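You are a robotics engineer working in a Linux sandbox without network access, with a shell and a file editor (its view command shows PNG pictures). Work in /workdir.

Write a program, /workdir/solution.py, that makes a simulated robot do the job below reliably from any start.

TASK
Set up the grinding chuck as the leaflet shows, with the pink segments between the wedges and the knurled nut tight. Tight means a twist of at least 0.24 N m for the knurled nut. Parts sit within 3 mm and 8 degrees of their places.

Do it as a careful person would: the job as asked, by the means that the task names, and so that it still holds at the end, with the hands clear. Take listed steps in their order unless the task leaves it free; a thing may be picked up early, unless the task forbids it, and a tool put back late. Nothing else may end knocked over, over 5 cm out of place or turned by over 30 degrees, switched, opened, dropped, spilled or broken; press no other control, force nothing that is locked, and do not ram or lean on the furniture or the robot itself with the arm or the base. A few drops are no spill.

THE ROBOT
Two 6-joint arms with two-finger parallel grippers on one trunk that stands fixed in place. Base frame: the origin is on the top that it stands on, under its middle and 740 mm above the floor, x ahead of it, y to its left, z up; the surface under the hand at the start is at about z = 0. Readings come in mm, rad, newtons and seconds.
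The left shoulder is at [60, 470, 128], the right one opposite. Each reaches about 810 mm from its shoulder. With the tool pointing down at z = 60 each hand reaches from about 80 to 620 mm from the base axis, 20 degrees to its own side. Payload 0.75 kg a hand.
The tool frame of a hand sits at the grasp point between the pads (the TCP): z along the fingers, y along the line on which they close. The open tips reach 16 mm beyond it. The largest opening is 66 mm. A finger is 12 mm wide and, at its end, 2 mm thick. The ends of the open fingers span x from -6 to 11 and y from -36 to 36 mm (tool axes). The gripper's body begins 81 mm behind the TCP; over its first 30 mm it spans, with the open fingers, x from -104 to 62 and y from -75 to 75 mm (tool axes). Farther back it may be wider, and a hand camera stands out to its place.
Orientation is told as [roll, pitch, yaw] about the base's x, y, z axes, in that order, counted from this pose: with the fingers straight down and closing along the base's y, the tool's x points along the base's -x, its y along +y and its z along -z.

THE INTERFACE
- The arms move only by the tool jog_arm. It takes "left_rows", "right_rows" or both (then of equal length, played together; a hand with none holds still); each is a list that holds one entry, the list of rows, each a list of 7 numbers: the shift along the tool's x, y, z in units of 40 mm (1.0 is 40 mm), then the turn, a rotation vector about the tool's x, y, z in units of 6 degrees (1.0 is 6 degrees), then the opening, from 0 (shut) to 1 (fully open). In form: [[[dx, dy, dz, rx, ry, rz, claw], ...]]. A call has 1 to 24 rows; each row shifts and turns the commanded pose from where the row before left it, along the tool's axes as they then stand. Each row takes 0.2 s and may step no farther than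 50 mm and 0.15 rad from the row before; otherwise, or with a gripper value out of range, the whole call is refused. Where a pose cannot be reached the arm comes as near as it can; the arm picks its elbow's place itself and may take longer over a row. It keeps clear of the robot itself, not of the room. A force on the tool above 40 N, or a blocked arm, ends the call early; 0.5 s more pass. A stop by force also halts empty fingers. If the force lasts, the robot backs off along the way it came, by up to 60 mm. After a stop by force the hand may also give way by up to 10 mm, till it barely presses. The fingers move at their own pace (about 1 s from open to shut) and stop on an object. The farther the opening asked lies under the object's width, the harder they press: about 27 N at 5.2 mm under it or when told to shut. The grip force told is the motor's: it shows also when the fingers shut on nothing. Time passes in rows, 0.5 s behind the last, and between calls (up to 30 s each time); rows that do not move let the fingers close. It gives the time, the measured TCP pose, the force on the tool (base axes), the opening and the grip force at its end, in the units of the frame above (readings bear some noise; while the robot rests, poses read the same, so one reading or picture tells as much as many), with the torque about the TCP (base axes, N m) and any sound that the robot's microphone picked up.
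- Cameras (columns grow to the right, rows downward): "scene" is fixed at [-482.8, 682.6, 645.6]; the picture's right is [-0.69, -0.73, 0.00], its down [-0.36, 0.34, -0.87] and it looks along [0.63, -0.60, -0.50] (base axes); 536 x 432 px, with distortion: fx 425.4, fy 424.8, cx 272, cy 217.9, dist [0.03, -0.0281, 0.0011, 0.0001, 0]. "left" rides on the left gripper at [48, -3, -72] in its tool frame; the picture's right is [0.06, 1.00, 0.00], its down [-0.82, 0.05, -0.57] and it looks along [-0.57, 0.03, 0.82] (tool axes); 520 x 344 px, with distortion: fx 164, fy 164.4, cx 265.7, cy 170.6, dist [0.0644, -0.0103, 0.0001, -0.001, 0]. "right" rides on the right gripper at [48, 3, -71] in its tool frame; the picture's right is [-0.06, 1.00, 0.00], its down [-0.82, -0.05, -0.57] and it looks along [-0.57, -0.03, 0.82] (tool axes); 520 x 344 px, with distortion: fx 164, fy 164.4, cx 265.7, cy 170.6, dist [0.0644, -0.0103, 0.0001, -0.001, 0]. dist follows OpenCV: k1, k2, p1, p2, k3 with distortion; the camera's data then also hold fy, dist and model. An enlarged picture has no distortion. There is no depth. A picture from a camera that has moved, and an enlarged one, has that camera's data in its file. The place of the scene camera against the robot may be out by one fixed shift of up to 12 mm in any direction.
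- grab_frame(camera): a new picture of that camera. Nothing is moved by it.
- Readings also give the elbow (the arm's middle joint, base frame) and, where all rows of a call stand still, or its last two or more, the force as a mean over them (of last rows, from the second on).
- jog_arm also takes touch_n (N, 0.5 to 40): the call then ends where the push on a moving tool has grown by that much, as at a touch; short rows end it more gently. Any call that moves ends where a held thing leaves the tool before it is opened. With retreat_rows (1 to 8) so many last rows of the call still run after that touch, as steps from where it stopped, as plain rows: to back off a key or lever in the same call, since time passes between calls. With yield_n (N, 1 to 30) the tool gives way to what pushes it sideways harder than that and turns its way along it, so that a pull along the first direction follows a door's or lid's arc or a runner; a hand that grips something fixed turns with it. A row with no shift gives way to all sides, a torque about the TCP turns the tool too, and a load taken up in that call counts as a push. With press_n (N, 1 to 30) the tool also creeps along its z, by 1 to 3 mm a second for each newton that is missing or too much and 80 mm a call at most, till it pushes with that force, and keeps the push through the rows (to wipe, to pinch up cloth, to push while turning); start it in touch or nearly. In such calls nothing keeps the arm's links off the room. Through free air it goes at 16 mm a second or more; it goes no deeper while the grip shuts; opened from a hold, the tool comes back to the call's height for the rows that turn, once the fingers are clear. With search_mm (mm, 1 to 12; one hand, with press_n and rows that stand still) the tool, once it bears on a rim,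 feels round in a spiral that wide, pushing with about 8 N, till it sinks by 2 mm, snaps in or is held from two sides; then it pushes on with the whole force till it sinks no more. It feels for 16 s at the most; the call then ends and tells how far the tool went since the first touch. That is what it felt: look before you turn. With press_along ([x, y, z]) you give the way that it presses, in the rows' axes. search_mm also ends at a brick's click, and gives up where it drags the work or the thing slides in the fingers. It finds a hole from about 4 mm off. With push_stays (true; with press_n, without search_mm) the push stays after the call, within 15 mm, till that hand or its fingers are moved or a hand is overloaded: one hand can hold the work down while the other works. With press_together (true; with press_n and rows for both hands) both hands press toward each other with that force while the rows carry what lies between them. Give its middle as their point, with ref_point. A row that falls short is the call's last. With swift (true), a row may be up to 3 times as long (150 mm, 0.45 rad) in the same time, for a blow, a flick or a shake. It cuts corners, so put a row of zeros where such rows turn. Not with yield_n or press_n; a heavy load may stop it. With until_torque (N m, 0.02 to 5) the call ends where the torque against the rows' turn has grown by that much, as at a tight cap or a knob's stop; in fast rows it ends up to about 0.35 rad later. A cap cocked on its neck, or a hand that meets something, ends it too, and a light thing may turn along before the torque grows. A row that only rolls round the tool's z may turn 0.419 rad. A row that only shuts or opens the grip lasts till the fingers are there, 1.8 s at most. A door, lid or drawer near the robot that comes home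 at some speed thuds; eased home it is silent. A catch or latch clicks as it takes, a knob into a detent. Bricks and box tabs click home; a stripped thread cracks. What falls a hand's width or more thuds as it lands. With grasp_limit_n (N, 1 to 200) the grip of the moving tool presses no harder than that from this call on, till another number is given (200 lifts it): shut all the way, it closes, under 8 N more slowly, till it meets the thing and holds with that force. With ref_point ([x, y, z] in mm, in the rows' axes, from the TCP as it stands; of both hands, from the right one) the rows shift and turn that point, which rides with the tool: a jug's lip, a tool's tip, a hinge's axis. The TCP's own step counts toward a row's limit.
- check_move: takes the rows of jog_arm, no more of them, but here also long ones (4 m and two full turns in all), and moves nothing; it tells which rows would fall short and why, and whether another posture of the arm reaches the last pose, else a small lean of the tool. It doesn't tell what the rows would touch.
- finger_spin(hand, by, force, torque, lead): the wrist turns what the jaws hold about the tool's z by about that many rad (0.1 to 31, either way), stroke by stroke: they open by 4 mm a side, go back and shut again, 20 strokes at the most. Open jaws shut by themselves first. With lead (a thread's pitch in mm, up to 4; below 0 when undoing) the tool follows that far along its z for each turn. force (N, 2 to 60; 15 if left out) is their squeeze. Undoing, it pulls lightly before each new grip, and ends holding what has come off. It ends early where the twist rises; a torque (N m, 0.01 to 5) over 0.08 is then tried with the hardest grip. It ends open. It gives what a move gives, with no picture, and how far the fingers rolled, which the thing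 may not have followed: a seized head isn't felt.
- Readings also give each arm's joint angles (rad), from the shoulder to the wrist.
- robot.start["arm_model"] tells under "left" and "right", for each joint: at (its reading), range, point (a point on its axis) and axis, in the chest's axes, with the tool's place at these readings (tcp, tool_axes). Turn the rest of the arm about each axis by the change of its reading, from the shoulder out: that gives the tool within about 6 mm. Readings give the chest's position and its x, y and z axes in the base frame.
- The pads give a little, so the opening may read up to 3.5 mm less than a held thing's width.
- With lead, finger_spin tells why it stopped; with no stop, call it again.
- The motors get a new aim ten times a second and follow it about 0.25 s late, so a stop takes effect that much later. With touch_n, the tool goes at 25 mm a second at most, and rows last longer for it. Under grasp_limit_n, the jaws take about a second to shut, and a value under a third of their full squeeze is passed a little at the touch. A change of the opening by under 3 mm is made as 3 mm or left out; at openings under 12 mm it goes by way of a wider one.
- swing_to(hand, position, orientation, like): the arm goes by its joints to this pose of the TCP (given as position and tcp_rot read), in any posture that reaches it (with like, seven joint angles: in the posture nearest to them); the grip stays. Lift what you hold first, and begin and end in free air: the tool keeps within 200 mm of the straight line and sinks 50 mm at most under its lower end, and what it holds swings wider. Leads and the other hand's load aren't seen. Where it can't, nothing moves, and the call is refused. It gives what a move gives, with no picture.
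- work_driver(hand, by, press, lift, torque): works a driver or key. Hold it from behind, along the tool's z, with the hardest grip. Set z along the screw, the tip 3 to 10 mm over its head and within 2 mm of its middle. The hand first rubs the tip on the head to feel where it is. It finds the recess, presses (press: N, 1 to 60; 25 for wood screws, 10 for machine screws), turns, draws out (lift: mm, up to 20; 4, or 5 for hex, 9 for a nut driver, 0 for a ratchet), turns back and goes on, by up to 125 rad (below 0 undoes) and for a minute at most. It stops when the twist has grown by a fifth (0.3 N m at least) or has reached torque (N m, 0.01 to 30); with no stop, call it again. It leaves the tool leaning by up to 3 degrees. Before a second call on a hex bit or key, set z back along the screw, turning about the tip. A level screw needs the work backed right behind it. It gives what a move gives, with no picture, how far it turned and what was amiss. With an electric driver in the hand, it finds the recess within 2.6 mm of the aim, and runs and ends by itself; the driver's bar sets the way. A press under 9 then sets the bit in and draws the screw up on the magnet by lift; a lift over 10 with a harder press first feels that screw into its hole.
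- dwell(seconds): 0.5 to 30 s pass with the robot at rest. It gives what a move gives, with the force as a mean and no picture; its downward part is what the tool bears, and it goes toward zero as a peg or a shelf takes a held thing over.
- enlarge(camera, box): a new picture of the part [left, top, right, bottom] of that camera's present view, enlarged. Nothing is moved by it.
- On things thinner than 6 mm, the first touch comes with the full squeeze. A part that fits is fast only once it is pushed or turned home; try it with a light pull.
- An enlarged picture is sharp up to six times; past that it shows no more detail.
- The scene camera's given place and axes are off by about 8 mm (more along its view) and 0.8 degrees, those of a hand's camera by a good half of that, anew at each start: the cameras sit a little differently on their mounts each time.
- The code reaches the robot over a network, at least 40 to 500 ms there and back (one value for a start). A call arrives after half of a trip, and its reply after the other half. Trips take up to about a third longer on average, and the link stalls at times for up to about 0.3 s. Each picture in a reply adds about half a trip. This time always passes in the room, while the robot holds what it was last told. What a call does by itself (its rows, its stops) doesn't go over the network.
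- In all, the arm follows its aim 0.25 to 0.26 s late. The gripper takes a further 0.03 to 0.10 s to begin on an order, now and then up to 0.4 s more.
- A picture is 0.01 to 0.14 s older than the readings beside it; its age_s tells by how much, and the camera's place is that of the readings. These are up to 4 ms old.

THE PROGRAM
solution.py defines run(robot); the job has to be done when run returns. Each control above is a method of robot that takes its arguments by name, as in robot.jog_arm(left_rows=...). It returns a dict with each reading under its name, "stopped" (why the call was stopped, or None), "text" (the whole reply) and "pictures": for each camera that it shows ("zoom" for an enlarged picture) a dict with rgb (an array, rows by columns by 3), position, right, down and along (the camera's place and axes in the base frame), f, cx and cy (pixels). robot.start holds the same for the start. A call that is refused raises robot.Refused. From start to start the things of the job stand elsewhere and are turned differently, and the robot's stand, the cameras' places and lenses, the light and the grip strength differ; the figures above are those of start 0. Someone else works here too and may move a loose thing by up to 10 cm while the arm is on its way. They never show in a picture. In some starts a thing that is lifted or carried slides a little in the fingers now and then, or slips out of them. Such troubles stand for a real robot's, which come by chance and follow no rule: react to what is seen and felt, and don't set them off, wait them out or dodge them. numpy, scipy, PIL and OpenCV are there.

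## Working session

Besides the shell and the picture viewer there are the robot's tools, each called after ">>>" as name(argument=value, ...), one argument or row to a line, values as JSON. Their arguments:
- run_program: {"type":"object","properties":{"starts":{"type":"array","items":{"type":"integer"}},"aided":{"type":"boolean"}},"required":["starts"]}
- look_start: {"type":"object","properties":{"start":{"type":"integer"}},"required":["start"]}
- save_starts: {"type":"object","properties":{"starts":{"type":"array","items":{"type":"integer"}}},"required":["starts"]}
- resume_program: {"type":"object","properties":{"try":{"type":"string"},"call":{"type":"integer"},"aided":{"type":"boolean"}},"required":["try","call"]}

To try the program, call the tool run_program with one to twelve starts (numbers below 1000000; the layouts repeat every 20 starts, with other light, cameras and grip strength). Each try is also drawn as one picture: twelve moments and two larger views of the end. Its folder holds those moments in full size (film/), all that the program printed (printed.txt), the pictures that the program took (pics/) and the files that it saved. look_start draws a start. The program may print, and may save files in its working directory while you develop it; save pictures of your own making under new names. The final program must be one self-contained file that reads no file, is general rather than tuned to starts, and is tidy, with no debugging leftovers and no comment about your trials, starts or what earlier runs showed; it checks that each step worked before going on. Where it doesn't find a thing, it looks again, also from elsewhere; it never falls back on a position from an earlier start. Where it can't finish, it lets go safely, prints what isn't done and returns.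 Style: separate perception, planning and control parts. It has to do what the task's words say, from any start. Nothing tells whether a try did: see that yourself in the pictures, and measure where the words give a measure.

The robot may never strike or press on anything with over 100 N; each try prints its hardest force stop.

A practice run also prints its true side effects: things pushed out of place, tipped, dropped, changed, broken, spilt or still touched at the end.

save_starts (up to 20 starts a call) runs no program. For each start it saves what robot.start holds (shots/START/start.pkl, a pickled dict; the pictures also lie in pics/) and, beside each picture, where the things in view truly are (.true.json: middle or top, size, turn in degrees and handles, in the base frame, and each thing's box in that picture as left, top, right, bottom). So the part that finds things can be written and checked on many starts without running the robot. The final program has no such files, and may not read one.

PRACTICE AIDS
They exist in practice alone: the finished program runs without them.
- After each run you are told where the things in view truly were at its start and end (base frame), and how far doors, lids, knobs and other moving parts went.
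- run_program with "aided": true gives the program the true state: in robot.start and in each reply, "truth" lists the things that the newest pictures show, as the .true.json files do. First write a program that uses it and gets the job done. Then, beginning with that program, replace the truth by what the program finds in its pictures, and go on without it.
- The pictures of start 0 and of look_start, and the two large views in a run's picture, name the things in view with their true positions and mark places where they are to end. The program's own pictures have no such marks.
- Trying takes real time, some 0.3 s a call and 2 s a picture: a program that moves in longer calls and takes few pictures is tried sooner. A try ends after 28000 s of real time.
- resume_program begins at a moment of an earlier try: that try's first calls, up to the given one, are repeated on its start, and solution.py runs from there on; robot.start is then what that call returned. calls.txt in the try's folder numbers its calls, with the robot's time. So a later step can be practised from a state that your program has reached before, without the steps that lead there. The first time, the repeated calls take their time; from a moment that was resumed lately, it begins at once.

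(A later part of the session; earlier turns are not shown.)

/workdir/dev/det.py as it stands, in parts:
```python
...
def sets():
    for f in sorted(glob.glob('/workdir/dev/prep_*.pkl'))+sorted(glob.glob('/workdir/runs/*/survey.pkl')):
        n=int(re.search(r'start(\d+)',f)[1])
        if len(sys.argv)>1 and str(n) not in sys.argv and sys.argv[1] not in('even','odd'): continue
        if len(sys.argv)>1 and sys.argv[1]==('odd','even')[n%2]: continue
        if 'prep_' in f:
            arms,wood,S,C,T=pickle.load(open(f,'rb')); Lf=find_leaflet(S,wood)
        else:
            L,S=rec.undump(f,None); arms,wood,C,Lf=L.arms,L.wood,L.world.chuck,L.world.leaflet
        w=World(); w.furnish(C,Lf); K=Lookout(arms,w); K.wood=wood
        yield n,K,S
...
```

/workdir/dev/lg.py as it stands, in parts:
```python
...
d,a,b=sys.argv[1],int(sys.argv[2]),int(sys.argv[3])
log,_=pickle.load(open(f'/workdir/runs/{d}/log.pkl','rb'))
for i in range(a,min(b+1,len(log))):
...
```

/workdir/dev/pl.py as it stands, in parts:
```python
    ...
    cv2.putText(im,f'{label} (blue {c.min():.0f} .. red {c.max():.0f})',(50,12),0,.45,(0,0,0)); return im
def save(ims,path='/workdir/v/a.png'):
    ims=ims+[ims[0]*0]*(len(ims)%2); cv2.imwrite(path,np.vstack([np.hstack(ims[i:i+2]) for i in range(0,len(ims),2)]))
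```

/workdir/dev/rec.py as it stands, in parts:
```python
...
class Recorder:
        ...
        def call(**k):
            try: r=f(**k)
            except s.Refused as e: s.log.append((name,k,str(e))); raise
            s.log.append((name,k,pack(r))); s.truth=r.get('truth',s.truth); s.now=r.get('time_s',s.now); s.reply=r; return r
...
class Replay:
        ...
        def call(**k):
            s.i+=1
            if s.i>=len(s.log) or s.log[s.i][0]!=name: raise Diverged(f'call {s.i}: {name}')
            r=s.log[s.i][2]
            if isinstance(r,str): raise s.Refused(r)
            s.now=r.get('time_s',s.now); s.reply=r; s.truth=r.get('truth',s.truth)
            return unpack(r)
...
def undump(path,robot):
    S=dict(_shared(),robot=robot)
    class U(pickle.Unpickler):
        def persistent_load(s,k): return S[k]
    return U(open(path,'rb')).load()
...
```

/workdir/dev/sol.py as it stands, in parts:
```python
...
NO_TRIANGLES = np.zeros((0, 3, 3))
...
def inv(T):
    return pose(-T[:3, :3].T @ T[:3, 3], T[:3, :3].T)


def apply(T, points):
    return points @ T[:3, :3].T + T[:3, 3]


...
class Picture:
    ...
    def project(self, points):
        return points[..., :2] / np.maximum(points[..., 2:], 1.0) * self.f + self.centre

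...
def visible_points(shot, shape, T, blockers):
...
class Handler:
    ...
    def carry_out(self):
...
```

```bash
cd /workdir; cat > dev/hist.py <<'E'
"""History of true poses: prints each time a thing changes by > tol. usage: hist.py run [name-substring] [from] [to]"""
import sys,pickle,numpy as np
d=sys.argv[1]; key=sys.argv[2] if len(sys.argv)>2 else ''; a=int(sys.argv[3]) if len(sys.argv)>3 else 0; b=int(sys.argv[4]) if len(sys.argv)>4 else 10**6
log,_=pickle.load(open(f'/workdir/runs/{d}/log.pkl','rb')); last={}
for i,(n,k,r) in enumerate(log):
    if isinstance(r,str): continue
    for t in r.get('truth') or []:
        if key in t['name']:
            v=(t['centre'],t['yaw'],t.get('size'))
            if t['name'] in last and (np.abs(np.subtract(v[0],last[t['name']][0])).max()>0.9 or abs(v[1]-last[t['name']][1])>1.5) and a<=i<=b: print(i,n[:3],t['name'],last[t['name']][:2],'->',v)
            last[t['name']]=v
if len(sys.argv)==2: print(log[0][2]['truth'][3])
E
python3 - <<'E'
import pickle
log,_=pickle.load(open('/workdir/runs/020_start94/log.pkl','rb'))
for t in log[0][2]['truth'][:20]: print({k:v for k,v in t.items()})
E
python3 dev/hist.py 020_start94 segment 463 800 | cut -c1-200 | tail -30; ls runs/020_start94 runs/020_start94/film
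```

```text
{'name': 'steel wedge', 'centre': [22.0, -106.0, 11.0], 'size': [20.0, 30.0, 22.0], 'yaw': 27.0, 'tilt': 0, 'foot_top_z': [0.0, 22.0]}
{'name': 'grinding segment', 'centre': [34.0, 78.0, 32.0], 'size': [20.0, 41.0, 64.0], 'yaw': -15.0, 'tilt': 0, 'foot_top_z': [0.0, 64.0]}
{'name': 'steel wedge', 'centre': [172.0, -209.0, 11.0], 'size': [20.0, 30.0, 22.0], 'yaw': -1.0, 'tilt': 0, 'foot_top_z': [0.0, 22.0]}
{'name': 'grinding segment', 'centre': [20.0, 244.0, 32.0], 'size': [20.0, 41.0, 64.0], 'yaw': 12.0, 'tilt': 0, 'foot_top_z': [0.0, 64.0]}
{'name': 'steel wedge', 'centre': [58.0, -254.0, 11.0], 'size': [20.0, 30.0, 22.0], 'yaw': 19.0, 'tilt': 0, 'foot_top_z': [0.0, 22.0]}
{'name': 'grinding segment', 'centre': [155.0, 237.0, 32.0], 'size': [20.0, 41.0, 64.0], 'yaw': 5.0, 'tilt': 0, 'foot_top_z': [0.0, 64.0]}
{'name': 'steel wedge', 'centre': [112.0, -124.0, 11.0], 'size': [20.0, 30.0, 22.0], 'yaw': -125.0, 'tilt': 0, 'foot_top_z': [0.0, 22.0]}
{'name': 'grinding segment', 'centre': [206.0, 182.0, 32.0], 'size': [20.0, 41.0, 64.0], 'yaw': -109.0, 'tilt': 0, 'foot_top_z': [0.0, 64.0]}
{'name': 'steel wedge', 'centre': [168.0, -124.0, 11.0], 'size': [20.0, 30.0, 22.0], 'yaw': -28.0, 'tilt': 0, 'foot_top_z': [0.0, 22.0]}
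{'name': 'grinding segment', 'centre': [25.0, 179.0, 32.0], 'size': [20.0, 41.0, 64.0], 'yaw': -24.0, 'tilt': 0, 'foot_top_z': [0.0, 64.0]}
{'name': 'steel wedge', 'centre': [130.0, -297.0, 11.0], 'size': [20.0, 30.0, 22.0], 'yaw': -19.0, 'tilt': 0, 'foot_top_z': [0.0, 22.0]}
{'name': 'grinding segment', 'centre': [158.0, 332.0, 32.0], 'size': [20.0, 41.0, 64.0], 'yaw': -8.0, 'tilt': 0, 'foot_top_z': [0.0, 64.0]}
{'name': 'star clamp', 'centre': [270.0, 332.0, 8.0], 'size': [132.0, 118.0, 16.0], 'yaw': 113.0, 'tilt': 0, 'foot_top_z': [0.0, 16.0]}
{'name': 'thick washer', 'centre': [276.0, -318.0, 4.0], 'size': [24.0, 24.0, 8.0], 'yaw': -20.0, 'tilt': 0, 'foot_top_z': [0.0, 8.0]}
{'name': 'knurled nut', 'centre': [228.0, -242.0, 8.0], 'size': [32.0, 32.0, 15.0], 'yaw': -75.0, 'tilt': 0, 'foot_top_z': [0.0, 15.0]}
698 jog grinding segment ([195.0, -51.0, 46.0], -59.0) -> ([237.0, 0.0, 46.0], 1.0, [20.0, 41.0, 64.0])
698 jog grinding segment ([237.0, 0.0, 46.0], 1.0) -> ([134.0, -52.0, 46.0], -119.0, [20.0, 41.0, 64.0])
698 jog grinding segment ([134.0, -52.0, 46.0], -119.0) -> ([193.0, 53.0, 46.0], 61.0, [20.0, 41.0, 64.0])
698 jog grinding segment ([193.0, 53.0, 46.0], 61.0) -> ([104.0, 1.0, 46.0], -179.0, [20.0, 41.0, 64.0])
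698 jog grinding segment ([104.0, 1.0, 46.0], -179.0) -> ([133.0, 52.0, 46.0], 121.0, [20.0, 41.0, 64.0])
698 jog grinding segment ([133.0, 52.0, 46.0], 121.0) -> ([195.0, -51.0, 46.0], -59.0, [20.0, 41.0, 64.0])
699 enl grinding segment ([195.0, -51.0, 46.0], -59.0) -> ([237.0, 0.0, 46.0], 1.0, [20.0, 41.0, 64.0])
699 enl grinding segment ([237.0, 0.0, 46.0], 1.0) -> ([134.0, -52.0, 46.0], -119.0, [20.0, 41.0, 64.0])
699 enl grinding segment ([134.0, -52.0, 46.0], -119.0) -> ([193.0, 53.0, 46.0], 61.0, [20.0, 41.0, 64.0])
699 enl grinding segment ([193.0, 53.0, 46.0], 61.0) -> ([104.0, 1.0, 46.0], -179.0, [20.0, 41.0, 64.0])
699 enl grinding segment ([104.0, 1.0, 46.0], -179.0) -> ([133.0, 52.0, 46.0], 121.0, [20.0, 41.0, 64.0])
699 enl grinding segment ([133.0, 52.0, 46.0], 121.0) -> ([195.0, -51.0, 46.0], -59.0, [20.0, 41.0, 64.0])
700 enl grinding segment ([195.0, -51.0, 46.0], -59.0) -> ([237.0, 0.0, 46.0], 1.0, [20.0, 41.0, 64.0])
700 enl grinding segment ([237.0, 0.0, 46.0], 1.0) -> ([134.0, -52.0, 46.0], -119.0, [20.0, 41.0, 64.0])
700 enl grinding segment ([134.0, -52.0, 46.0], -119.0) -> ([193.0, 53.0, 46.0], 61.0, [20.0, 41.0, 64.0])
700 enl grinding segment ([193.0, 53.0, 46.0], 61.0) -> ([104.0, 1.0, 46.0], -179.0, [20.0, 41.0, 64.0])
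700 enl grinding segment ([104.0, 1.0, 46.0], -179.0) -> ([133.0, 52.0, 46.0], 121.0, [20.0, 41.0, 64.0])
700 enl grinding segment ([133.0, 52.0, 46.0], 121.0) -> ([195.0, -51.0, 46.0], -59.0, [20.0, 41.0, 64.0])
701 jog grinding segment ([195.0, -51.0, 46.0], -59.0) -> ([237.0, 0.0, 46.0], 1.0, [20.0, 41.0, 64.0])
701 jog grinding segment ([237.0, 0.0, 46.0], 1.0) -> ([134.0, -52.0, 46.0], -119.0, [20.0, 41.0, 64.0])
701 jog grinding segment ([134.0, -52.0, 46.0], -119.0) -> ([193.0, 53.0, 46.0], 61.0, [20.0, 41.0, 64.0])
701 jog grinding segment ([193.0, 53.0, 46.0], 61.0) -> ([104.0, 1.0, 46.0], -179.0, [20.0, 41.0, 64.0])
701 jog grinding segment ([104.0, 1.0, 46.0], -179.0) -> ([133.0, 52.0, 46.0], 121.0, [20.0, 41.0, 64.0])
701 jog grinding segment ([133.0, 52.0, 46.0], 121.0) -> ([195.0, -51.0, 46.0], -59.0, [20.0, 41.0, 64.0])
702 jog grinding segment ([195.0, -51.0, 46.0], -59.0) -> ([237.0, 0.0, 46.0], 1.0, [20.0, 41.0, 64.0])
702 jog grinding segment ([237.0, 0.0, 46.0], 1.0) -> ([134.0, -52.0, 46.0], -119.0, [20.0, 41.0, 64.0])
702 jog grinding segment ([134.0, -52.0, 46.0], -119.0) -> ([193.0, 53.0, 46.0], 61.0, [20.0, 41.0, 64.0])
702 jog grinding segment ([193.0, 53.0, 46.0], 61.0) -> ([104.0, 1.0, 46.0], -179.0, [20.0, 41.0, 64.0])
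702 jog grinding segment ([104.0, 1.0, 46.0], -179.0) -> ([133.0, 52.0, 46.0], 121.0, [20.0, 41.0, 64.0])
702 jog grinding segment ([133.0, 52.0, 46.0], 121.0) -> ([195.0, -51.0, 46.0], -59.0, [20.0, 41.0, 64.0])
runs/020_start94:
calls.txt
film
film.png
log.pkl
printed.txt
sol_used.txt
solution.py
state_117.pkl
state_149.pkl
state_182.pkl
state_214.pkl
state_246.pkl
state_280.pkl
state_317.pkl
state_348.pkl
state_378.pkl
state_418.pkl
state_463.pkl
state_499.pkl
state_541.pkl
state_576.pkl
state_77.pkl
state_end.pkl
survey.pkl
trace.txt

runs/020_start94/film:
00_0s.png
01_38s.png
02_81s.png
03_108s.png
04_160s.png
05_226s.png
06_313s.png
07_435s.png
08_597s.png
09_701s.png
10_822s.png
11_955s.png
```

```bash
cd /workdir; cat > dev/hist.py <<'E'
"""History of true poses: prints each time a thing is at a pose not seen before. usage: hist.py run name-substring [from] [to]"""
import sys,pickle,numpy as np
d=sys.argv[1]; key=sys.argv[2]; a=int(sys.argv[3]) if len(sys.argv)>3 else 0; b=int(sys.argv[4]) if len(sys.argv)>4 else 10**6
log,_=pickle.load(open(f'/workdir/runs/{d}/log.pkl','rb')); seen=set(); out=[]
for i,(n,k,r) in enumerate(log):
    if isinstance(r,str): continue
    for t in r.get('truth') or []:
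        v=(t['name'],*map(int,t['centre']),int(t['yaw']),t['tilt'])
        if key in t['name'] and v not in seen:
            seen.add(v)
            if a<=i<=b: out.append(f"{i}:{v[0].split()[-1][:3]}{v[1:]}".replace(' ',''))
print(' '.join(out))
E
python3 dev/hist.py 020_start94 segment 463 800;python3 dev/hist.py 020_start94 star 463 800; python3 dev/hist.py 020_start94 chuck;  python3 dev/lg.py 020_start94 486 500 | cut -c1-220
```

```text
477:seg(34,78,32,-15,1) 478:seg(35,78,48,-15,1) 480:seg(224,1,77,0,0) 483:seg(225,0,77,0,0) 486:seg(224,1,73,0,0) 487:seg(225,1,68,0,0) 488:seg(225,1,63,0,0) 489:seg(225,1,58,0,0) 490:seg(224,0,53,0,0) 491:seg(224,1,48,0,0) 492:seg(224,0,46,0,0) 495:seg(225,0,46,0,1) 496:seg(225,-1,46,0,0) 598:seg(224,1,46,0,0) 598:seg(134,-52,46,-119,0) 598:seg(193,53,46,61,0) 598:seg(104,1,46,-179,0) 598:seg(133,52,46,121,0) 598:seg(195,-51,46,-59,0) 602:seg(237,0,46,1,32)
511:cla(269,331,8,113,0) 512:cla(269,332,22,113,0) 514:cla(173,44,123,92,0) 515:cla(164,2,94,90,0) 519:cla(164,1,94,90,0) 520:cla(164,2,92,90,0) 521:cla(164,1,95,90,0) 522:cla(165,0,94,90,0) 525:cla(165,1,89,90,0) 526:cla(165,0,83,90,0) 527:cla(165,1,79,90,0) 528:cla(165,0,73,90,0) 529:cla(165,1,69,90,0) 530:cla(164,0,64,90,0) 531:cla(165,0,57,90,0) 532:cla(165,0,53,90,0) 533:cla(165,0,46,90,0) 534:cla(165,0,44,90,0) 598:cla(164,0,44,90,0)
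7:bod(165,0,34,-90,0) 598:bod(164,1,34,-89,0)
486 jog l 3 [ 6.9 -2.6  6.8] rz 0.0 q -0.518 M -0.13 [165.0, 0.0] t 605.4 [219.6  -8.   98. ] F [0.4, -2.3, 5.4] gap 19.6 24.5 ('segment', [224.0, 1.0, 73.0], 0.0)   
487 jog l 3 [2.6 1.1 4.1] rz -0.0 q -0.518 M -0.14 [165.0, 0.0] t 606.6 [220.   -7.8  93.4] F [-0.4, -1.9, 5.3] gap 19.6 23.9 ('segment', [225.0, 1.0, 68.0], 0.0)   
488 jog l 3 [ 1.7 -1.2  4.4] rz 0.0 q -0.518 M -0.14 [165.0, 0.0] t 607.9 [220.2  -7.6  88. ] F [1.2, -2.2, 5.3] gap 19.6 24.1 ('segment', [225.0, 1.0, 63.0], 0.0)   
489 jog l 3 [ 2.1 -0.   4.2] rz 0.0 q -0.529 M 0.01 [165.0, 0.0] t 609.1 [220.2  -7.3  83.2] F [-1.9, 4.0, 2.2] gap 19.6 24.1 ('segment', [225.0, 1.0, 58.0], 0.0)   
490 jog l 3 [ 2.1 -0.1  4.3] rz -0.0 q -0.538 M -0.14 [165.0, 0.0] t 610.3 [220.1  -7.8  78.7] F [1.4, -2.2, 6.1] gap 19.6 24.3 ('segment', [224.0, 0.0, 53.0], 0.0)   
491 jog l 3 [2.3 0.2 4.2] rz -0.0 q -0.541 M -0.18 [165.0, 0.0] t 611.6 [219.8  -7.5  73.6] F [-0.4, -0.7, 4.7] gap 19.6 24.1 ('segment', [224.0, 1.0, 48.0], 0.0)   
492 jog l 3 [ 2.1 -0.1  4.3] rz 0.0 q -0.548 M -0.06 [165.0, 0.0] t 613.1 [220.2  -8.2  71.4] F [-0.9, 2.4, 7.5] gap 19.6 24.2 ('segment', [224.0, 0.0, 46.0], 0.0)   
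495 jog l 2 [ -7.6   1.7 -10.3] rz -0.0 q -0.553 M 0.02 [165.0, 0.0] t 614.6 [221.1  -8.4  71.7] F [-3.0, 6.0, -3.3] gap 19.6 24.3 ('segment', [225.0, 0.0, 46.0], 0.0)   
496 jog l 2 [0. 0. 0.] rz 0.0 q -0.562 M -0.03 [165.0, 0.0] t 615.8 [221.5  -8.6  72.1] F [-0.7, -0.6, -0.1] gap 29.7 0.0 ('segment', [225.0, -1.0, 46.0], 0.0)   
497 jog l 6 [-27.6   2.8 -49.5] rz 0.0 q -0.525 M 0.09 [165.0, 0.0] t 617.7 [221.6  -9.2 115.8] F [0.3, -0.1, -9.3] gap 29.7 0.1 ('segment', [225.0, -1.0, 46.0], 0.0)   
500 jog l 2 [0. 0. 0.] rz 0.0 q -0.511 M 0.09 [165.0, 0.0] t 619.6 [223.1  -8.8 117.3] F [0.9, -2.4, -7.5] gap 43.6 0.1 ('segment', [225.0, -1.0, 46.0], 0.0)   
```

```bash
cd /workdir; sed -n 96,128p runs/020_start60/trace.txt | cut -c1-170; python3 dev/hist.py 020_start60 segment 375 440; python3 dev/lg.py 020_start60 378 393 | cut -c1-220
```

```text
355  released 0.7 [-1.6 -1.4  0.4  0.1 -0.4 -0.4]
355 == pink segment left seat 4 tilt 0 0 width 20.5 from [  1.6 172.3  32.5] up 1.0 t 436
359  part 0.7 [-0.4  1.3 -2.7  0.1 -0.1  0.2]
362  part 0.7 [-0.3 -0.1 -0.   0.  -0.   0. ]
369  held 0.7 [ 0.7  0.4  1.  -0.  -0.8  0.1] 19.7
373  held 0.79 [ 0.4  1.1  0.2 -1.3 -0.4  0.4] 19.7
373  aim [-0.6  2.2 32.  -1.7  0.   0.4] chuck 0.55 [ 0.1  0.3 -1.2  0.4 -0.5  0.2]
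380  held 0.79 [ 0.4  1.1  0.1 -1.3 -0.4  0.4] 19.7
380  aim [-0.   0.7 30.9  0.  -0.   0.1] chuck 0.53 [-0.   0.4 -1.6  0.3 -0.5  0.2]
386  lower 1.0 [-1.3, 7.0, 5.4]
388  held 0.79 [ 0.4  1.4  0.3 -1.1 -0.4  0.5] 19.7
388  aim [-0.5 -0.1  0.3  0.9  0.2  0.1] chuck 0.53 [-0.2  0.3 -1.1  0.4  0.2  0.2]
393  released 0.53 [-0.4  2.4  8.5 -1.1  0.2  0.6]
393 TROUBLE in check_seat : the pink segment does not sit right score 0.53
393  recover 29.6 False
396 == pink segment right seat 4 tilt 1 0 width 20.5 from [133.6 -51.5  54. ] up 1.0 t 488
403  part 0.48 [ 1.5  1.  -0.3  0.2 -0.9 -0.1]
406  part 0.46 [ 0.1 -0.1 -0.6  0.  -0.2  0.1]
413  held 0.72 [-1.1 -1.5 -7.7  2.2  1.1 -0.1] 19.7
416  held 0.75 [-1.1 -2.7 -8.1  1.3  1.1 -0.3] 19.7
416  aim [-1.3 -2.7 31.6 -1.5 -0.4 -0.1] chuck 0.5 [ 0.5  0.  -0.7  0.2 -0.5  0.2]
422  held 0.76 [-1.1 -2.7 -8.2  1.3  1.1 -0.3] 19.7
422  aim [-0.8  0.2 30.5 -0.   0.1  0.1] chuck 0.49 [ 0.4 -0.  -0.6  0.2 -0.4  0.1]
428  lower 0.6 [1.5, 4.3, 11.9]
430  held 0.76 [-0.8 -2.3 -8.   1.7  0.7 -0.4] 19.7
430  aim [ 0.2  0.8  0.9  0.3 -0.2 -0.1] chuck 0.48 [ 0.4 -0.  -0.8  0.2 -0.4  0.2]
435  released 0.69 [ 0.   0.9  0.6  0.3 -0.  -0.1]
435 == pink segment left seat 2 tilt 0 0 width 20.5 from [165.7 146.9  32.9] up 1.0 t 535
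441  part 0.69 [ 0.4 -0.1 -2.1 -0.1 -0.   0.3]
444  part 0.67 [ 0.3  0.  -0.2  0.1 -0.   0.1]
450  held 0.67 [ 0.4 -1.   1.4 -0.2 -0.5  0.1] 19.7
453  held 0.77 [ 0.1 -1.4 -0.2  1.8 -0.1 -0.4] 19.7
453  aim [ 0.2  0.3 28.4  2.2  0.6 -0.4] chuck 0.58 [ 0.8  0.6 -0.3  0.1  0.  -0.1]
375:seg(134,-54,76,-120,1) 376:seg(134,-52,76,-120,1) 377:seg(135,-51,75,-120,1) 378:seg(135,-52,76,-120,1) 381:seg(135,-51,66,-120,1) 382:seg(135,-54,65,-120,1) 383:seg(135,-51,60,-120,0) 384:seg(136,-49,53,-120,1) 385:seg(134,-52,49,-120,1) 386:seg(135,-51,46,-120,1) 390:seg(135,-51,46,-120,0) 412:seg(134,-52,65,-120,1) 413:seg(134,-52,66,-120,1) 414:seg(134,-50,77,-120,2) 417:seg(133,-51,76,-120,1) 418:seg(136,-51,77,-120,1) 419:seg(136,-51,76,-120,1) 423:seg(134,-52,69,-120,0) 424:seg(134,-53,64,-120,0) 425:seg(134,-53,59,-120,0) 426:seg(134,-53,53,-120,0) 427:seg(135,-53,49,-120,0) 428:seg(135,-52,46,-120,0)
378 jog l 3 [-1.8  1.9 -0.3] rz 0.0 q -2.203 M -0.07 [165.0, 0.0] t 471.3 [124.5 -52.2  97.5] F [-1.7, 25.8, -5.1] gap 19.7 25.7 ('segment', [135.0, -52.0, 76.0], -120.0)   
381 jog l 3 [-1.5 -4.2 11.9] rz -0.0 q -2.203 M 0.0 [165.0, 0.0] t 473.1 [124.2 -50.9  87.8] F [1.5, -7.2, 4.5] gap 19.7 26.0 ('segment', [135.0, -51.0, 66.0], -120.0)   
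382 jog l 3 [ 2.3  4.7 -0.7] rz -0.0 q -2.203 M -0.03 [165.0, 0.0] t 474.3 [124.7 -53.6  86.6] F [-1.4, 11.6, -1.3] gap 19.7 26.0 ('segment', [135.0, -54.0, 65.0], -120.0)   
383 jog l 5 [ -1.1  -2.9 -12.2] rz 0.0 q -2.203 M 0.06 [165.0, 0.0] t 475.9 [123.9 -50.7  81.8] F [3.2, -27.0, 0.6] gap 19.7 25.6 ('segment', [135.0, -51.0, 60.0], -120.0)   
384 jog l 5 [-1.4 -2.9 29.1] rz 0.0 q -2.203 M -0.04 [165.0, 0.0] t 477.5 [125.6 -49.1  75. ] F [-2.1, 19.0, -0.9] gap 19.7 25.3 ('segment', [136.0, -49.0, 53.0], -120.0)   
385 jog l 3 [ 1.4  5.6 -0.6] rz -0.0 q -2.203 M -0.02 [165.0, 0.0] t 478.6 [123.9 -51.7  70.2] F [-0.9, 17.0, -0.7] gap 19.7 25.9 ('segment', [134.0, -52.0, 49.0], -120.0)   
386 jog l 4 [-1.3 -6.4 11.5] rz -0.0 q -2.199 M -0.05 [165.0, 0.0] t 480.0 [124.4 -51.   67.6] F [-1.3, 7.0, 5.4] gap 19.7 25.7 ('segment', [135.0, -51.0, 46.0], -120.0)   
389 jog l 2 [  1.1   3.1 -17.9] rz 0.0 q -2.199 M 0.03 [165.0, 0.0] t 481.4 [124.4 -51.1  67.7] F [0.2, -9.2, -1.1] gap 19.7 26.4 ('segment', [135.0, -51.0, 46.0], -120.0)   
390 jog l 2 [0. 0. 0.] rz 0.0 q -2.199 M 0.03 [165.0, 0.0] t 482.5 [124.3 -51.2  67.8] F [0.9, -9.5, 0.9] gap 29.6 0.0 ('segment', [135.0, -51.0, 46.0], -120.0)   
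391 jog l 7 [  2.7   4.7 -60.2] rz 0.01 q -2.199 M 0.02 [165.0, 0.0] t 484.5 [124.1 -51.4 115.7] F [-0.7, 4.2, -8.9] gap 29.6 0.1 ('segment', [135.0, -51.0, 46.0], -120.0)   
```

```bash
cd /workdir; sed -n 48,97p runs/020_start68/trace.txt | cut -c1-150; python3 dev/hist.py 020_start68 wedge 200 262
```

```text
192  held 0.84 [-0.1  0.2  0.2  0.4  0.7 -0.2] 19.8
192  aim [-0.4 -0.  24.1  0.2  0.1  0.1] chuck 0.59 [ 0.5 -0.7 -0.8  0.   0.2  0.2]
197  lower 0.5 [1.8, 2.2, 12.0]
199  held 0.66 [ 0.4  3.8 -1.2  9.1 -0.3  0.5] 19.8
199  aim [ 0.5  3.1 -1.5  8.3 -0.6  1. ] chuck 0.63 [ 1.  -0.6 -0.6 -0.4 -0.4  0.1]
202  held 0.66 [ 0.8  3.7 -1.2  8.9 -1.2  0.4] 19.8
202  aim [ 0.8  3.6 23.3  9.  -2.1  0.7] chuck 0.59 [ 0.4 -0.5 -1.   0.1  0.2  0.1]
212  held 0.63 [ 1.   3.6 -0.9  8.8 -2.   0.4] 19.8
212  aim [-0.3  0.1 23.4  0.  -0.7  0.1] chuck 0.61 [ 0.9 -0.5 -0.7  0.1  0.2  0. ]
215  lower 14.6 [5.9, 1.8, 20.9]
217  held 0.64 [ 1.2  3.6 -1.   8.6 -2.6  0.3] 19.8
217  aim [ 0.4  0.2 14.2 -0.1 -0.1 -0.4] chuck 0.59 [ 0.7 -0.9 -0.6 -0.   0.2  0.1]
220  held 0.64 [ 1.5  3.5 -0.8  8.5 -3.4  0.1] 19.8
220  aim [ 1.7  0.4 24.3 -0.3 -1.1 -0.2] chuck 0.6 [ 0.5 -0.6 -0.9  0.1  0.1  0.1]
225  held 0.64 [ 1.6  3.5 -0.8  8.4 -3.9  0.2] 19.8
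225  aim [-0.  -0.2 23.7 -0.1 -0.4  0.1] chuck 0.6 [ 0.8 -0.5 -0.3  0.1  0.1  0.1]
228  lower 14.6 [2.3, 1.7, 17.5]
230  held 0.66 [ 1.8  3.4 -0.7  8.3 -4.3  0.2] 19.8
230  aim [-0.8 -0.  14.6 -0.4 -0.  -0.4] chuck 0.6 [ 0.6 -0.8 -0.4 -0.1  0.1  0.3]
233  held 0.66 [ 2.   3.4 -0.6  8.2 -4.7  0.2] 19.8
233  aim [-0.8  0.5 24.6 -0.4 -0.7 -0.4] chuck 0.6 [ 0.7 -0.6 -0.9  0.   0.2  0.1]
236  held 0.65 [ 2.1  3.3 -0.6  8.1 -5.   0.1] 19.8
236  aim [ 0.4 -0.8 23.2 -0.1 -0.2 -0.2] chuck 0.6 [ 1.  -0.2 -0.4  0.1  0.1  0.1]
239  lower 15.0 [3.9, 1.2, 18.2]
241  held 0.66 [ 2.1  3.3 -0.7  8.1 -5.2  0.1] 19.8
241  aim [-0.3 -0.  14.5 -0.2  0.5 -0.1] chuck 0.59 [ 0.9 -0.7 -0.2 -0.   0.1  0.1]
244  held 0.66 [ 2.2  3.3 -0.6  8.1 -5.4  0.1] 19.8
244  aim [ 1.2 -1.9 23.6 -0.5  0.3 -0. ] chuck 0.6 [ 0.3 -0.6 -0.8 -0.1  0.2  0.2]
253  held 0.65 [ 2.2  3.3 -0.5  8.  -5.5  0.1] 19.8
253  aim [ 0.6 -1.1 22.6 -0.  -0.3  0.1] chuck 0.61 [ 1.1 -0.3 -0.1  0.1  0.1  0.1]
258  held 0.66 [ 2.3  3.3 -0.6  8.  -5.7  0. ] 19.8
258  aim [ 0.2 -0.6 23.5 -0.  -0.1  0.1] chuck 0.61 [ 1.3 -0.2 -0.3  0.1  0.1  0.1]
258 TROUBLE in insert : the steel wedge does not go into its place score 0.61
258  recover 19.8 True
261  held 0.63 [ 2.3  3.4 -0.6  8.  -5.7 -0. ] 19.8
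261  aim [-1.   0.  12.4  0.2 -0.  -0.3] chuck 0.61 [ 1.3 -0.2 -0.3  0.1  0.1  0.1]
264  lower -0.0 [0.5, 2.6, 13.6]
268 == steel wedge right seat 4 tilt 0 0 width 20.5 from [ 100. -200.   11.] up 1.0 t 405
272  part 0.82 [-1.7 -1.3 -0.2 -0.1 -0.  -1.1]
275  part 0.77 [ 0.6  0.  -0.4 -0.1 -0.1  0. ]
281  held 0.73 [ 0.1 -1.1 -0.1 -0.   0.2  0.1] 19.8
284  held 0.81 [ 0.1 -1.2  0.1  0.1  0.2  0.1] 19.8
284  aim [-0.3 -1.4 26.5  0.3  0.3  0.1] chuck 0.58 [ 0.5 -0.5 -0.7  0.2  0.   0.1]
294  held 0.82 [ 0.  -1.1  0.1  0.1  0.3  0.1] 19.8
294  aim [ 0.3 -0.7 23.6  0.  -0.  -0.1] chuck 0.58 [ 0.5 -0.6 -0.8  0.1  0.   0.1]
299  lower 0.7 [0.2, 1.7, 13.9]
301  held 0.82 [ 0.2 -1.1 -0.   0.1 -0.1  0.1] 19.8
301  aim [-0.7 -0.3  0.2 -0.3  0.3 -0.1] chuck 0.63 [ 1.2 -0.7 -0.6 -0.1 -0.5  0. ]
306  released 0.86 [-0.6 -0.2  0.8 -0.2 -0.2 -0.3]
306 == steel wedge right seat 0 tilt 12 12 width 20.5 from [ 236.6 -177.2   10.9] up 1.0 t 455
203:wed(164,-110,49,-90,9) 204:wed(162,-111,49,-90,9) 205:wed(164,-111,49,-90,9) 206:wed(164,-110,49,-91,9) 207:wed(163,-109,49,-91,9) 208:wed(163,-111,49,-91,9) 209:wed(164,-109,49,-90,9) 213:wed(163,-111,44,-91,9) 214:wed(164,-111,41,-91,9) 215:wed(164,-110,40,-91,9) 218:wed(164,-111,50,-91,9) 221:wed(164,-111,48,-90,9) 223:wed(164,-109,50,-90,9) 226:wed(163,-110,44,-91,9) 227:wed(163,-110,41,-91,9) 228:wed(164,-109,41,-91,9) 229:wed(164,-108,41,-91,9) 230:wed(164,-108,41,-91,10) 231:wed(164,-108,50,-91,9) 233:wed(164,-108,51,-91,9) 234:wed(163,-109,49,-91,10) 236:wed(163,-110,49,-91,10) 238:wed(164,-109,41,-90,10) 239:wed(164,-109,41,-91,10) 242:wed(162,-111,49,-90,10) 243:wed(162,-111,50,-90,10) 244:wed(162,-110,50,-90,10) 247:wed(163,-111,48,-90,9) 248:wed(163,-110,49,-90,10) 250:wed(164,-109,49,-90,10) 251:wed(163,-109,49,-90,10) 253:wed(163,-110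,49,-90,9) 254:wed(163,-108,50,-90,10) 255:wed(164,-108,50,-91,10) 256:wed(163,-109,50,-90,10) 259:wed(164,-108,75,-90,10) 260:wed(98,-203,26,-1,9) 261:wed(98,-203,25,-1,9) 262:wed(99,-203,21,-1,9)
```

```bash
cd /workdir; cat > dev/vw.py <<'E'
"""Replay a run up to a call and draw the last fits over the pictures. usage: vw.py run call [call...] (uses the run's own sol)"""
import sys,os,shutil,pickle
d=sys.argv[1]; calls=[int(c) for c in sys.argv[2:]]
os.makedirs('/tmp/old',exist_ok=True); shutil.copy(f'/workdir/runs/{d}/sol_used.txt','/tmp/old/sol.py'); sys.path[:0]=['/tmp/old','/workdir/dev']
import sol, rec, cv2, numpy as np
from sol import *
def draw(shot,shape,T,blockers,size=640):
    p=shot.pictures[0]; k=size/p.rgb.shape[1]; im=cv2.resize(p.rgb[...,::-1],None,fx=k,fy=k,interpolation=cv2.INTER_CUBIC)
    ch=visible_points(shot,shape,T,blockers)
    for q in p.project(apply(inv(shot.camera)@T,shape.points[ch])): cv2.circle(im,tuple(int(v) for v in (q+.5)*k),1,(0,255,0),-1)
    return im
r=rec.Replay(f'/workdir/runs/{d}/log.pkl'); r.log=r.log[:max(calls)+1]
s=max(int(f[6:-4]) for f in os.listdir(f'/workdir/runs/{d}') if f.startswith('state_') and f[6].isdigit() and int(f[6:-4])<min(calls))
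h=rec.undump(f'/workdir/runs/{d}/state_{s}.pkl',r); r.i=s; ims={}
oldfit=sol.fit
def fit(shots,shape,T,prior,scales,blockers=NO_TRIANGLES,anchor=None):
    f=oldfit(shots,shape,T,prior,scales,blockers,anchor)
    if r.i in calls and shape is h.kind.solid and scales[-1]<=2:
        im=draw(shots[0],shape,f.pose,blockers); cv2.putText(im,f'{r.i} {f.score:.2f}',(5,20),0,.7,(0,0,255),2); ims.setdefault(r.i,[]).append(im)
    return f
sol.fit=fit
try: h.carry_out()
except BaseException as e: print(repr(e))
L=[im for c in calls for im in ims.get(c,[])][:6]; L+=[L[0]*0]*(-len(L)%2)
cv2.imwrite('/workdir/v/a.png',np.vstack([np.hstack([cv2.resize(i,(640,427)) for i in L[k:k+2]]) for k in range(0,len(L),2)]))
E
OMP_NUM_THREADS=1 timeout 300 python3 dev/vw.py 020_start68 192 199 202 212
```

```text
Diverged('call 213: jog_arm')
```

View /workdir/v/a.png

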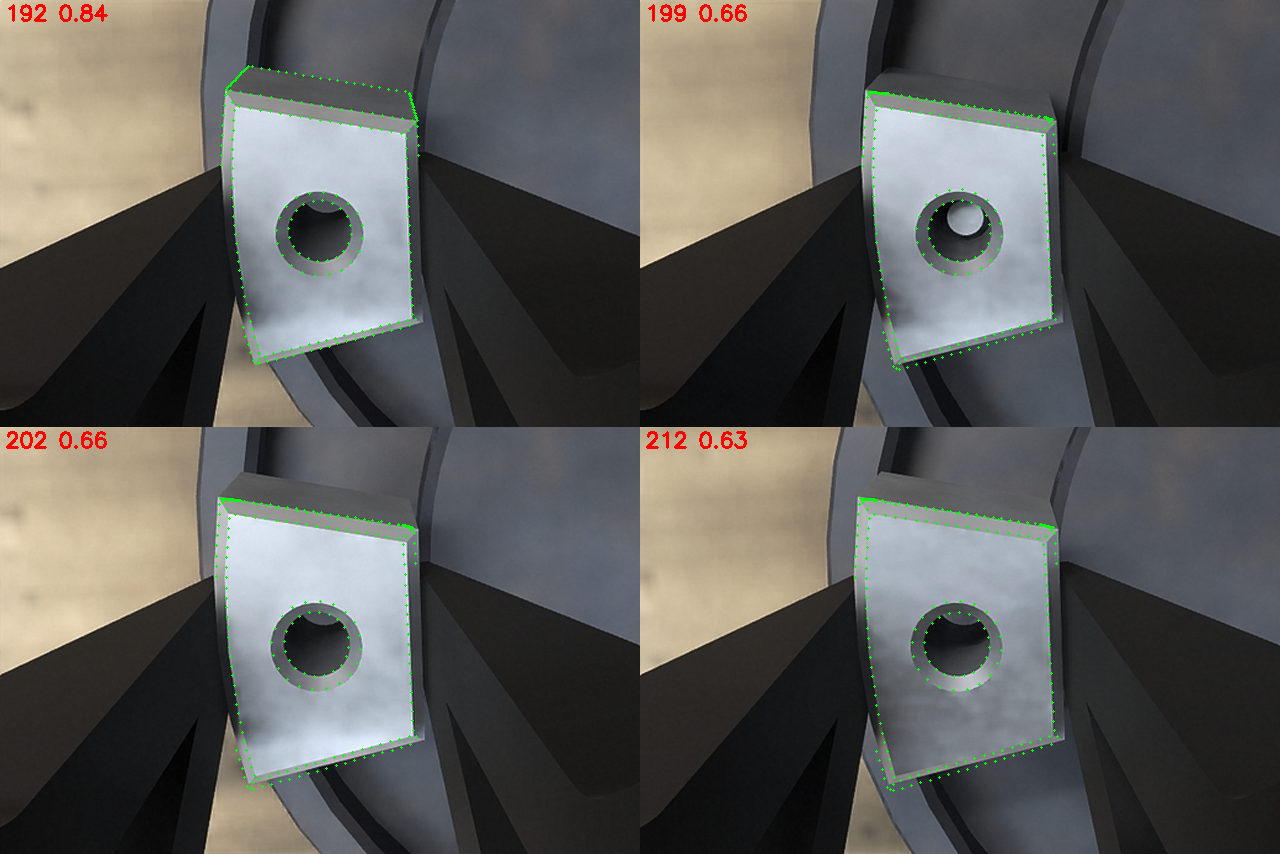

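```bash
cd /workdir; OMP_NUM_THREADS=1 timeout 300 python3 dev/vw.py 020_start60 355 393 2>&1 | tail -1;  OMP_NUM_THREADS=1 timeout 300 python3 dev/vw.py 020_start60 393; cp v/a.png v/b.png; sed -n 72,90p runs/020_start97/trace.txt | cut -c1-150; sed -n 180,194p runs/020_start68/trace.txt | cut -c1-150; python3 dev/hist.py 020_start97 wedge 275 295;  python3 dev/hist.py 020_start68 segment 575 600
```

```text
Trouble('the pink segment does not sit right')
259  released 0.87 [ 0.   0.2  0.1  0.  -0.1 -0. ]
259 == steel wedge right seat 5 tilt 35 35 width 20.5 from [ 52.9 -83.1  10.1] up 1.0 t 358
264  part 0.83 [-2.4  1.1  1.2  0.  -0.  -0.1]
267  part 0.82 [-0.5 -0.2 -0.2  0.1  0.   0.1]
273  held 0.85 [ 0.2 -1.  -0.1  0.3 -0.1  0. ] 19.7
276  held 0.86 [ 0.2 -1.  -0.1  0.3 -0.1  0. ] 19.7
276  aim [-0.4 -2.4 21.7 -0.5  0.2 -0.1] chuck 0.66 [-0.5  0.6 -0.3  0.1 -0.2  0.1]
279  held 0.86 [ 0.2 -1.  -0.1  0.2 -0.1  0. ] 19.7
279  aim [-0.5  0.2 23.9 -0.  -0.   0.1] chuck 0.66 [-0.7  0.2 -0.7 -0.1 -0.1  0.1]
284  lower -0.2 [-1.5, 2.2, 10.5]
286  held 0.89 [ 0.2 -1.  -0.1  0.2 -0.2  0. ] 19.7
286  aim [-0.1  0.6 -0.1  0.2 -0.5  0.1] chuck 0.65 [-1.1  0.2 -0.6 -0.1  0.1  0.2]
291  released 0.58 [ 0.4 -0.6  3.8 -2.1  0.3  0.2]
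291 TROUBLE in check_seat : the steel wedge does not sit right score 0.58
291  recover 29.9 False
294 == steel wedge right seat 5 tilt 2 0 width 20.5 from [217.3 -30.5  28.5] up 1.0 t 404
299  part 0.83 [-0.5  0.8 -3.6  1.5 -0.4 -0.2]
302  part 0.81 [-0.  -0.4 -0.9  0.4  0.1  0. ]
308  held 0.82 [-0.2 -0.   0.1  0.1  0.5 -0.2] 20.1
556 == pink segment left seat 4 tilt 12 12 width 20.5 from [188.7  88.4  32.1] up 1.0 t 831
560  part 0.7 [-0.2  0.2 -1.2  0.1  0.1  0.1]
563  part 0.72 [ 0.3 -0.2  0.2 -0.  -0.  -0. ]
570  held 0.76 [-0.3 -0.6 -0.5 -0.1  0.5 -0.1] 19.6
574  held 0.79 [-0.3 -0.7 -0.5 -0.1  0.5 -0. ] 19.6
574  aim [-2.6  0.8 25.9 -0.1  0.2 -0.1] chuck 0.57 [-0.8 -0.3  0.5  0.2  0.2  0.1]
579  held 0.79 [-0.4 -0.7 -0.5 -0.1  0.5 -0.1] 19.6
579  aim [ 0.8 -0.3 31.3 -0.   0.4 -0. ] chuck 0.57 [-0.6  0.3 -0.2  0.   0.2 -0. ]
586  lower -0.5 [0.5, -4.0, 4.8]
588  held 0.8 [-0.3 -0.7 -0.5 -0.1  0.5 -0.1] 19.6
588  aim [ 0.6 -0.2 -0.8  0.2  0.  -0.2] chuck 0.59 [-0.8  0.  -0.2 -0.2  0.4  0.2]
593  released 0.53 [ 0.   2.3  7.  -0.1 -1.   0.7]
593 TROUBLE in check_seat : the pink segment does not sit right score 0.53
593  recover 29.7 False
596 == pink segment right seat 4 tilt 1 0 width 20.5 from [ 135.8 -100.    52.6] up 1.0 t 890
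277:wed(216,-30,49,-30,0) 278:wed(217,-30,49,-30,0) 279:wed(217,-29,49,-30,0) 280:wed(217,-31,43,-30,1) 281:wed(217,-31,38,-30,1) 282:wed(217,-30,34,-30,1) 283:wed(217,-30,28,-30,1) 284:wed(217,-29,25,-30,0) 287:wed(217,-30,25,-30,1) 288:wed(217,-30,25,-30,0)
575:seg(136,-102,80,-120,1) 576:seg(136,-102,78,-120,1) 577:seg(135,-102,78,-120,1) 578:seg(135,-102,78,-120,0) 580:seg(136,-102,72,-120,1) 581:seg(137,-103,70,-120,0) 582:seg(134,-102,63,-120,0) 583:seg(136,-101,57,-120,1) 584:seg(136,-102,56,-120,1) 585:seg(136,-102,50,-120,0) 586:seg(135,-102,46,-120,0)
```

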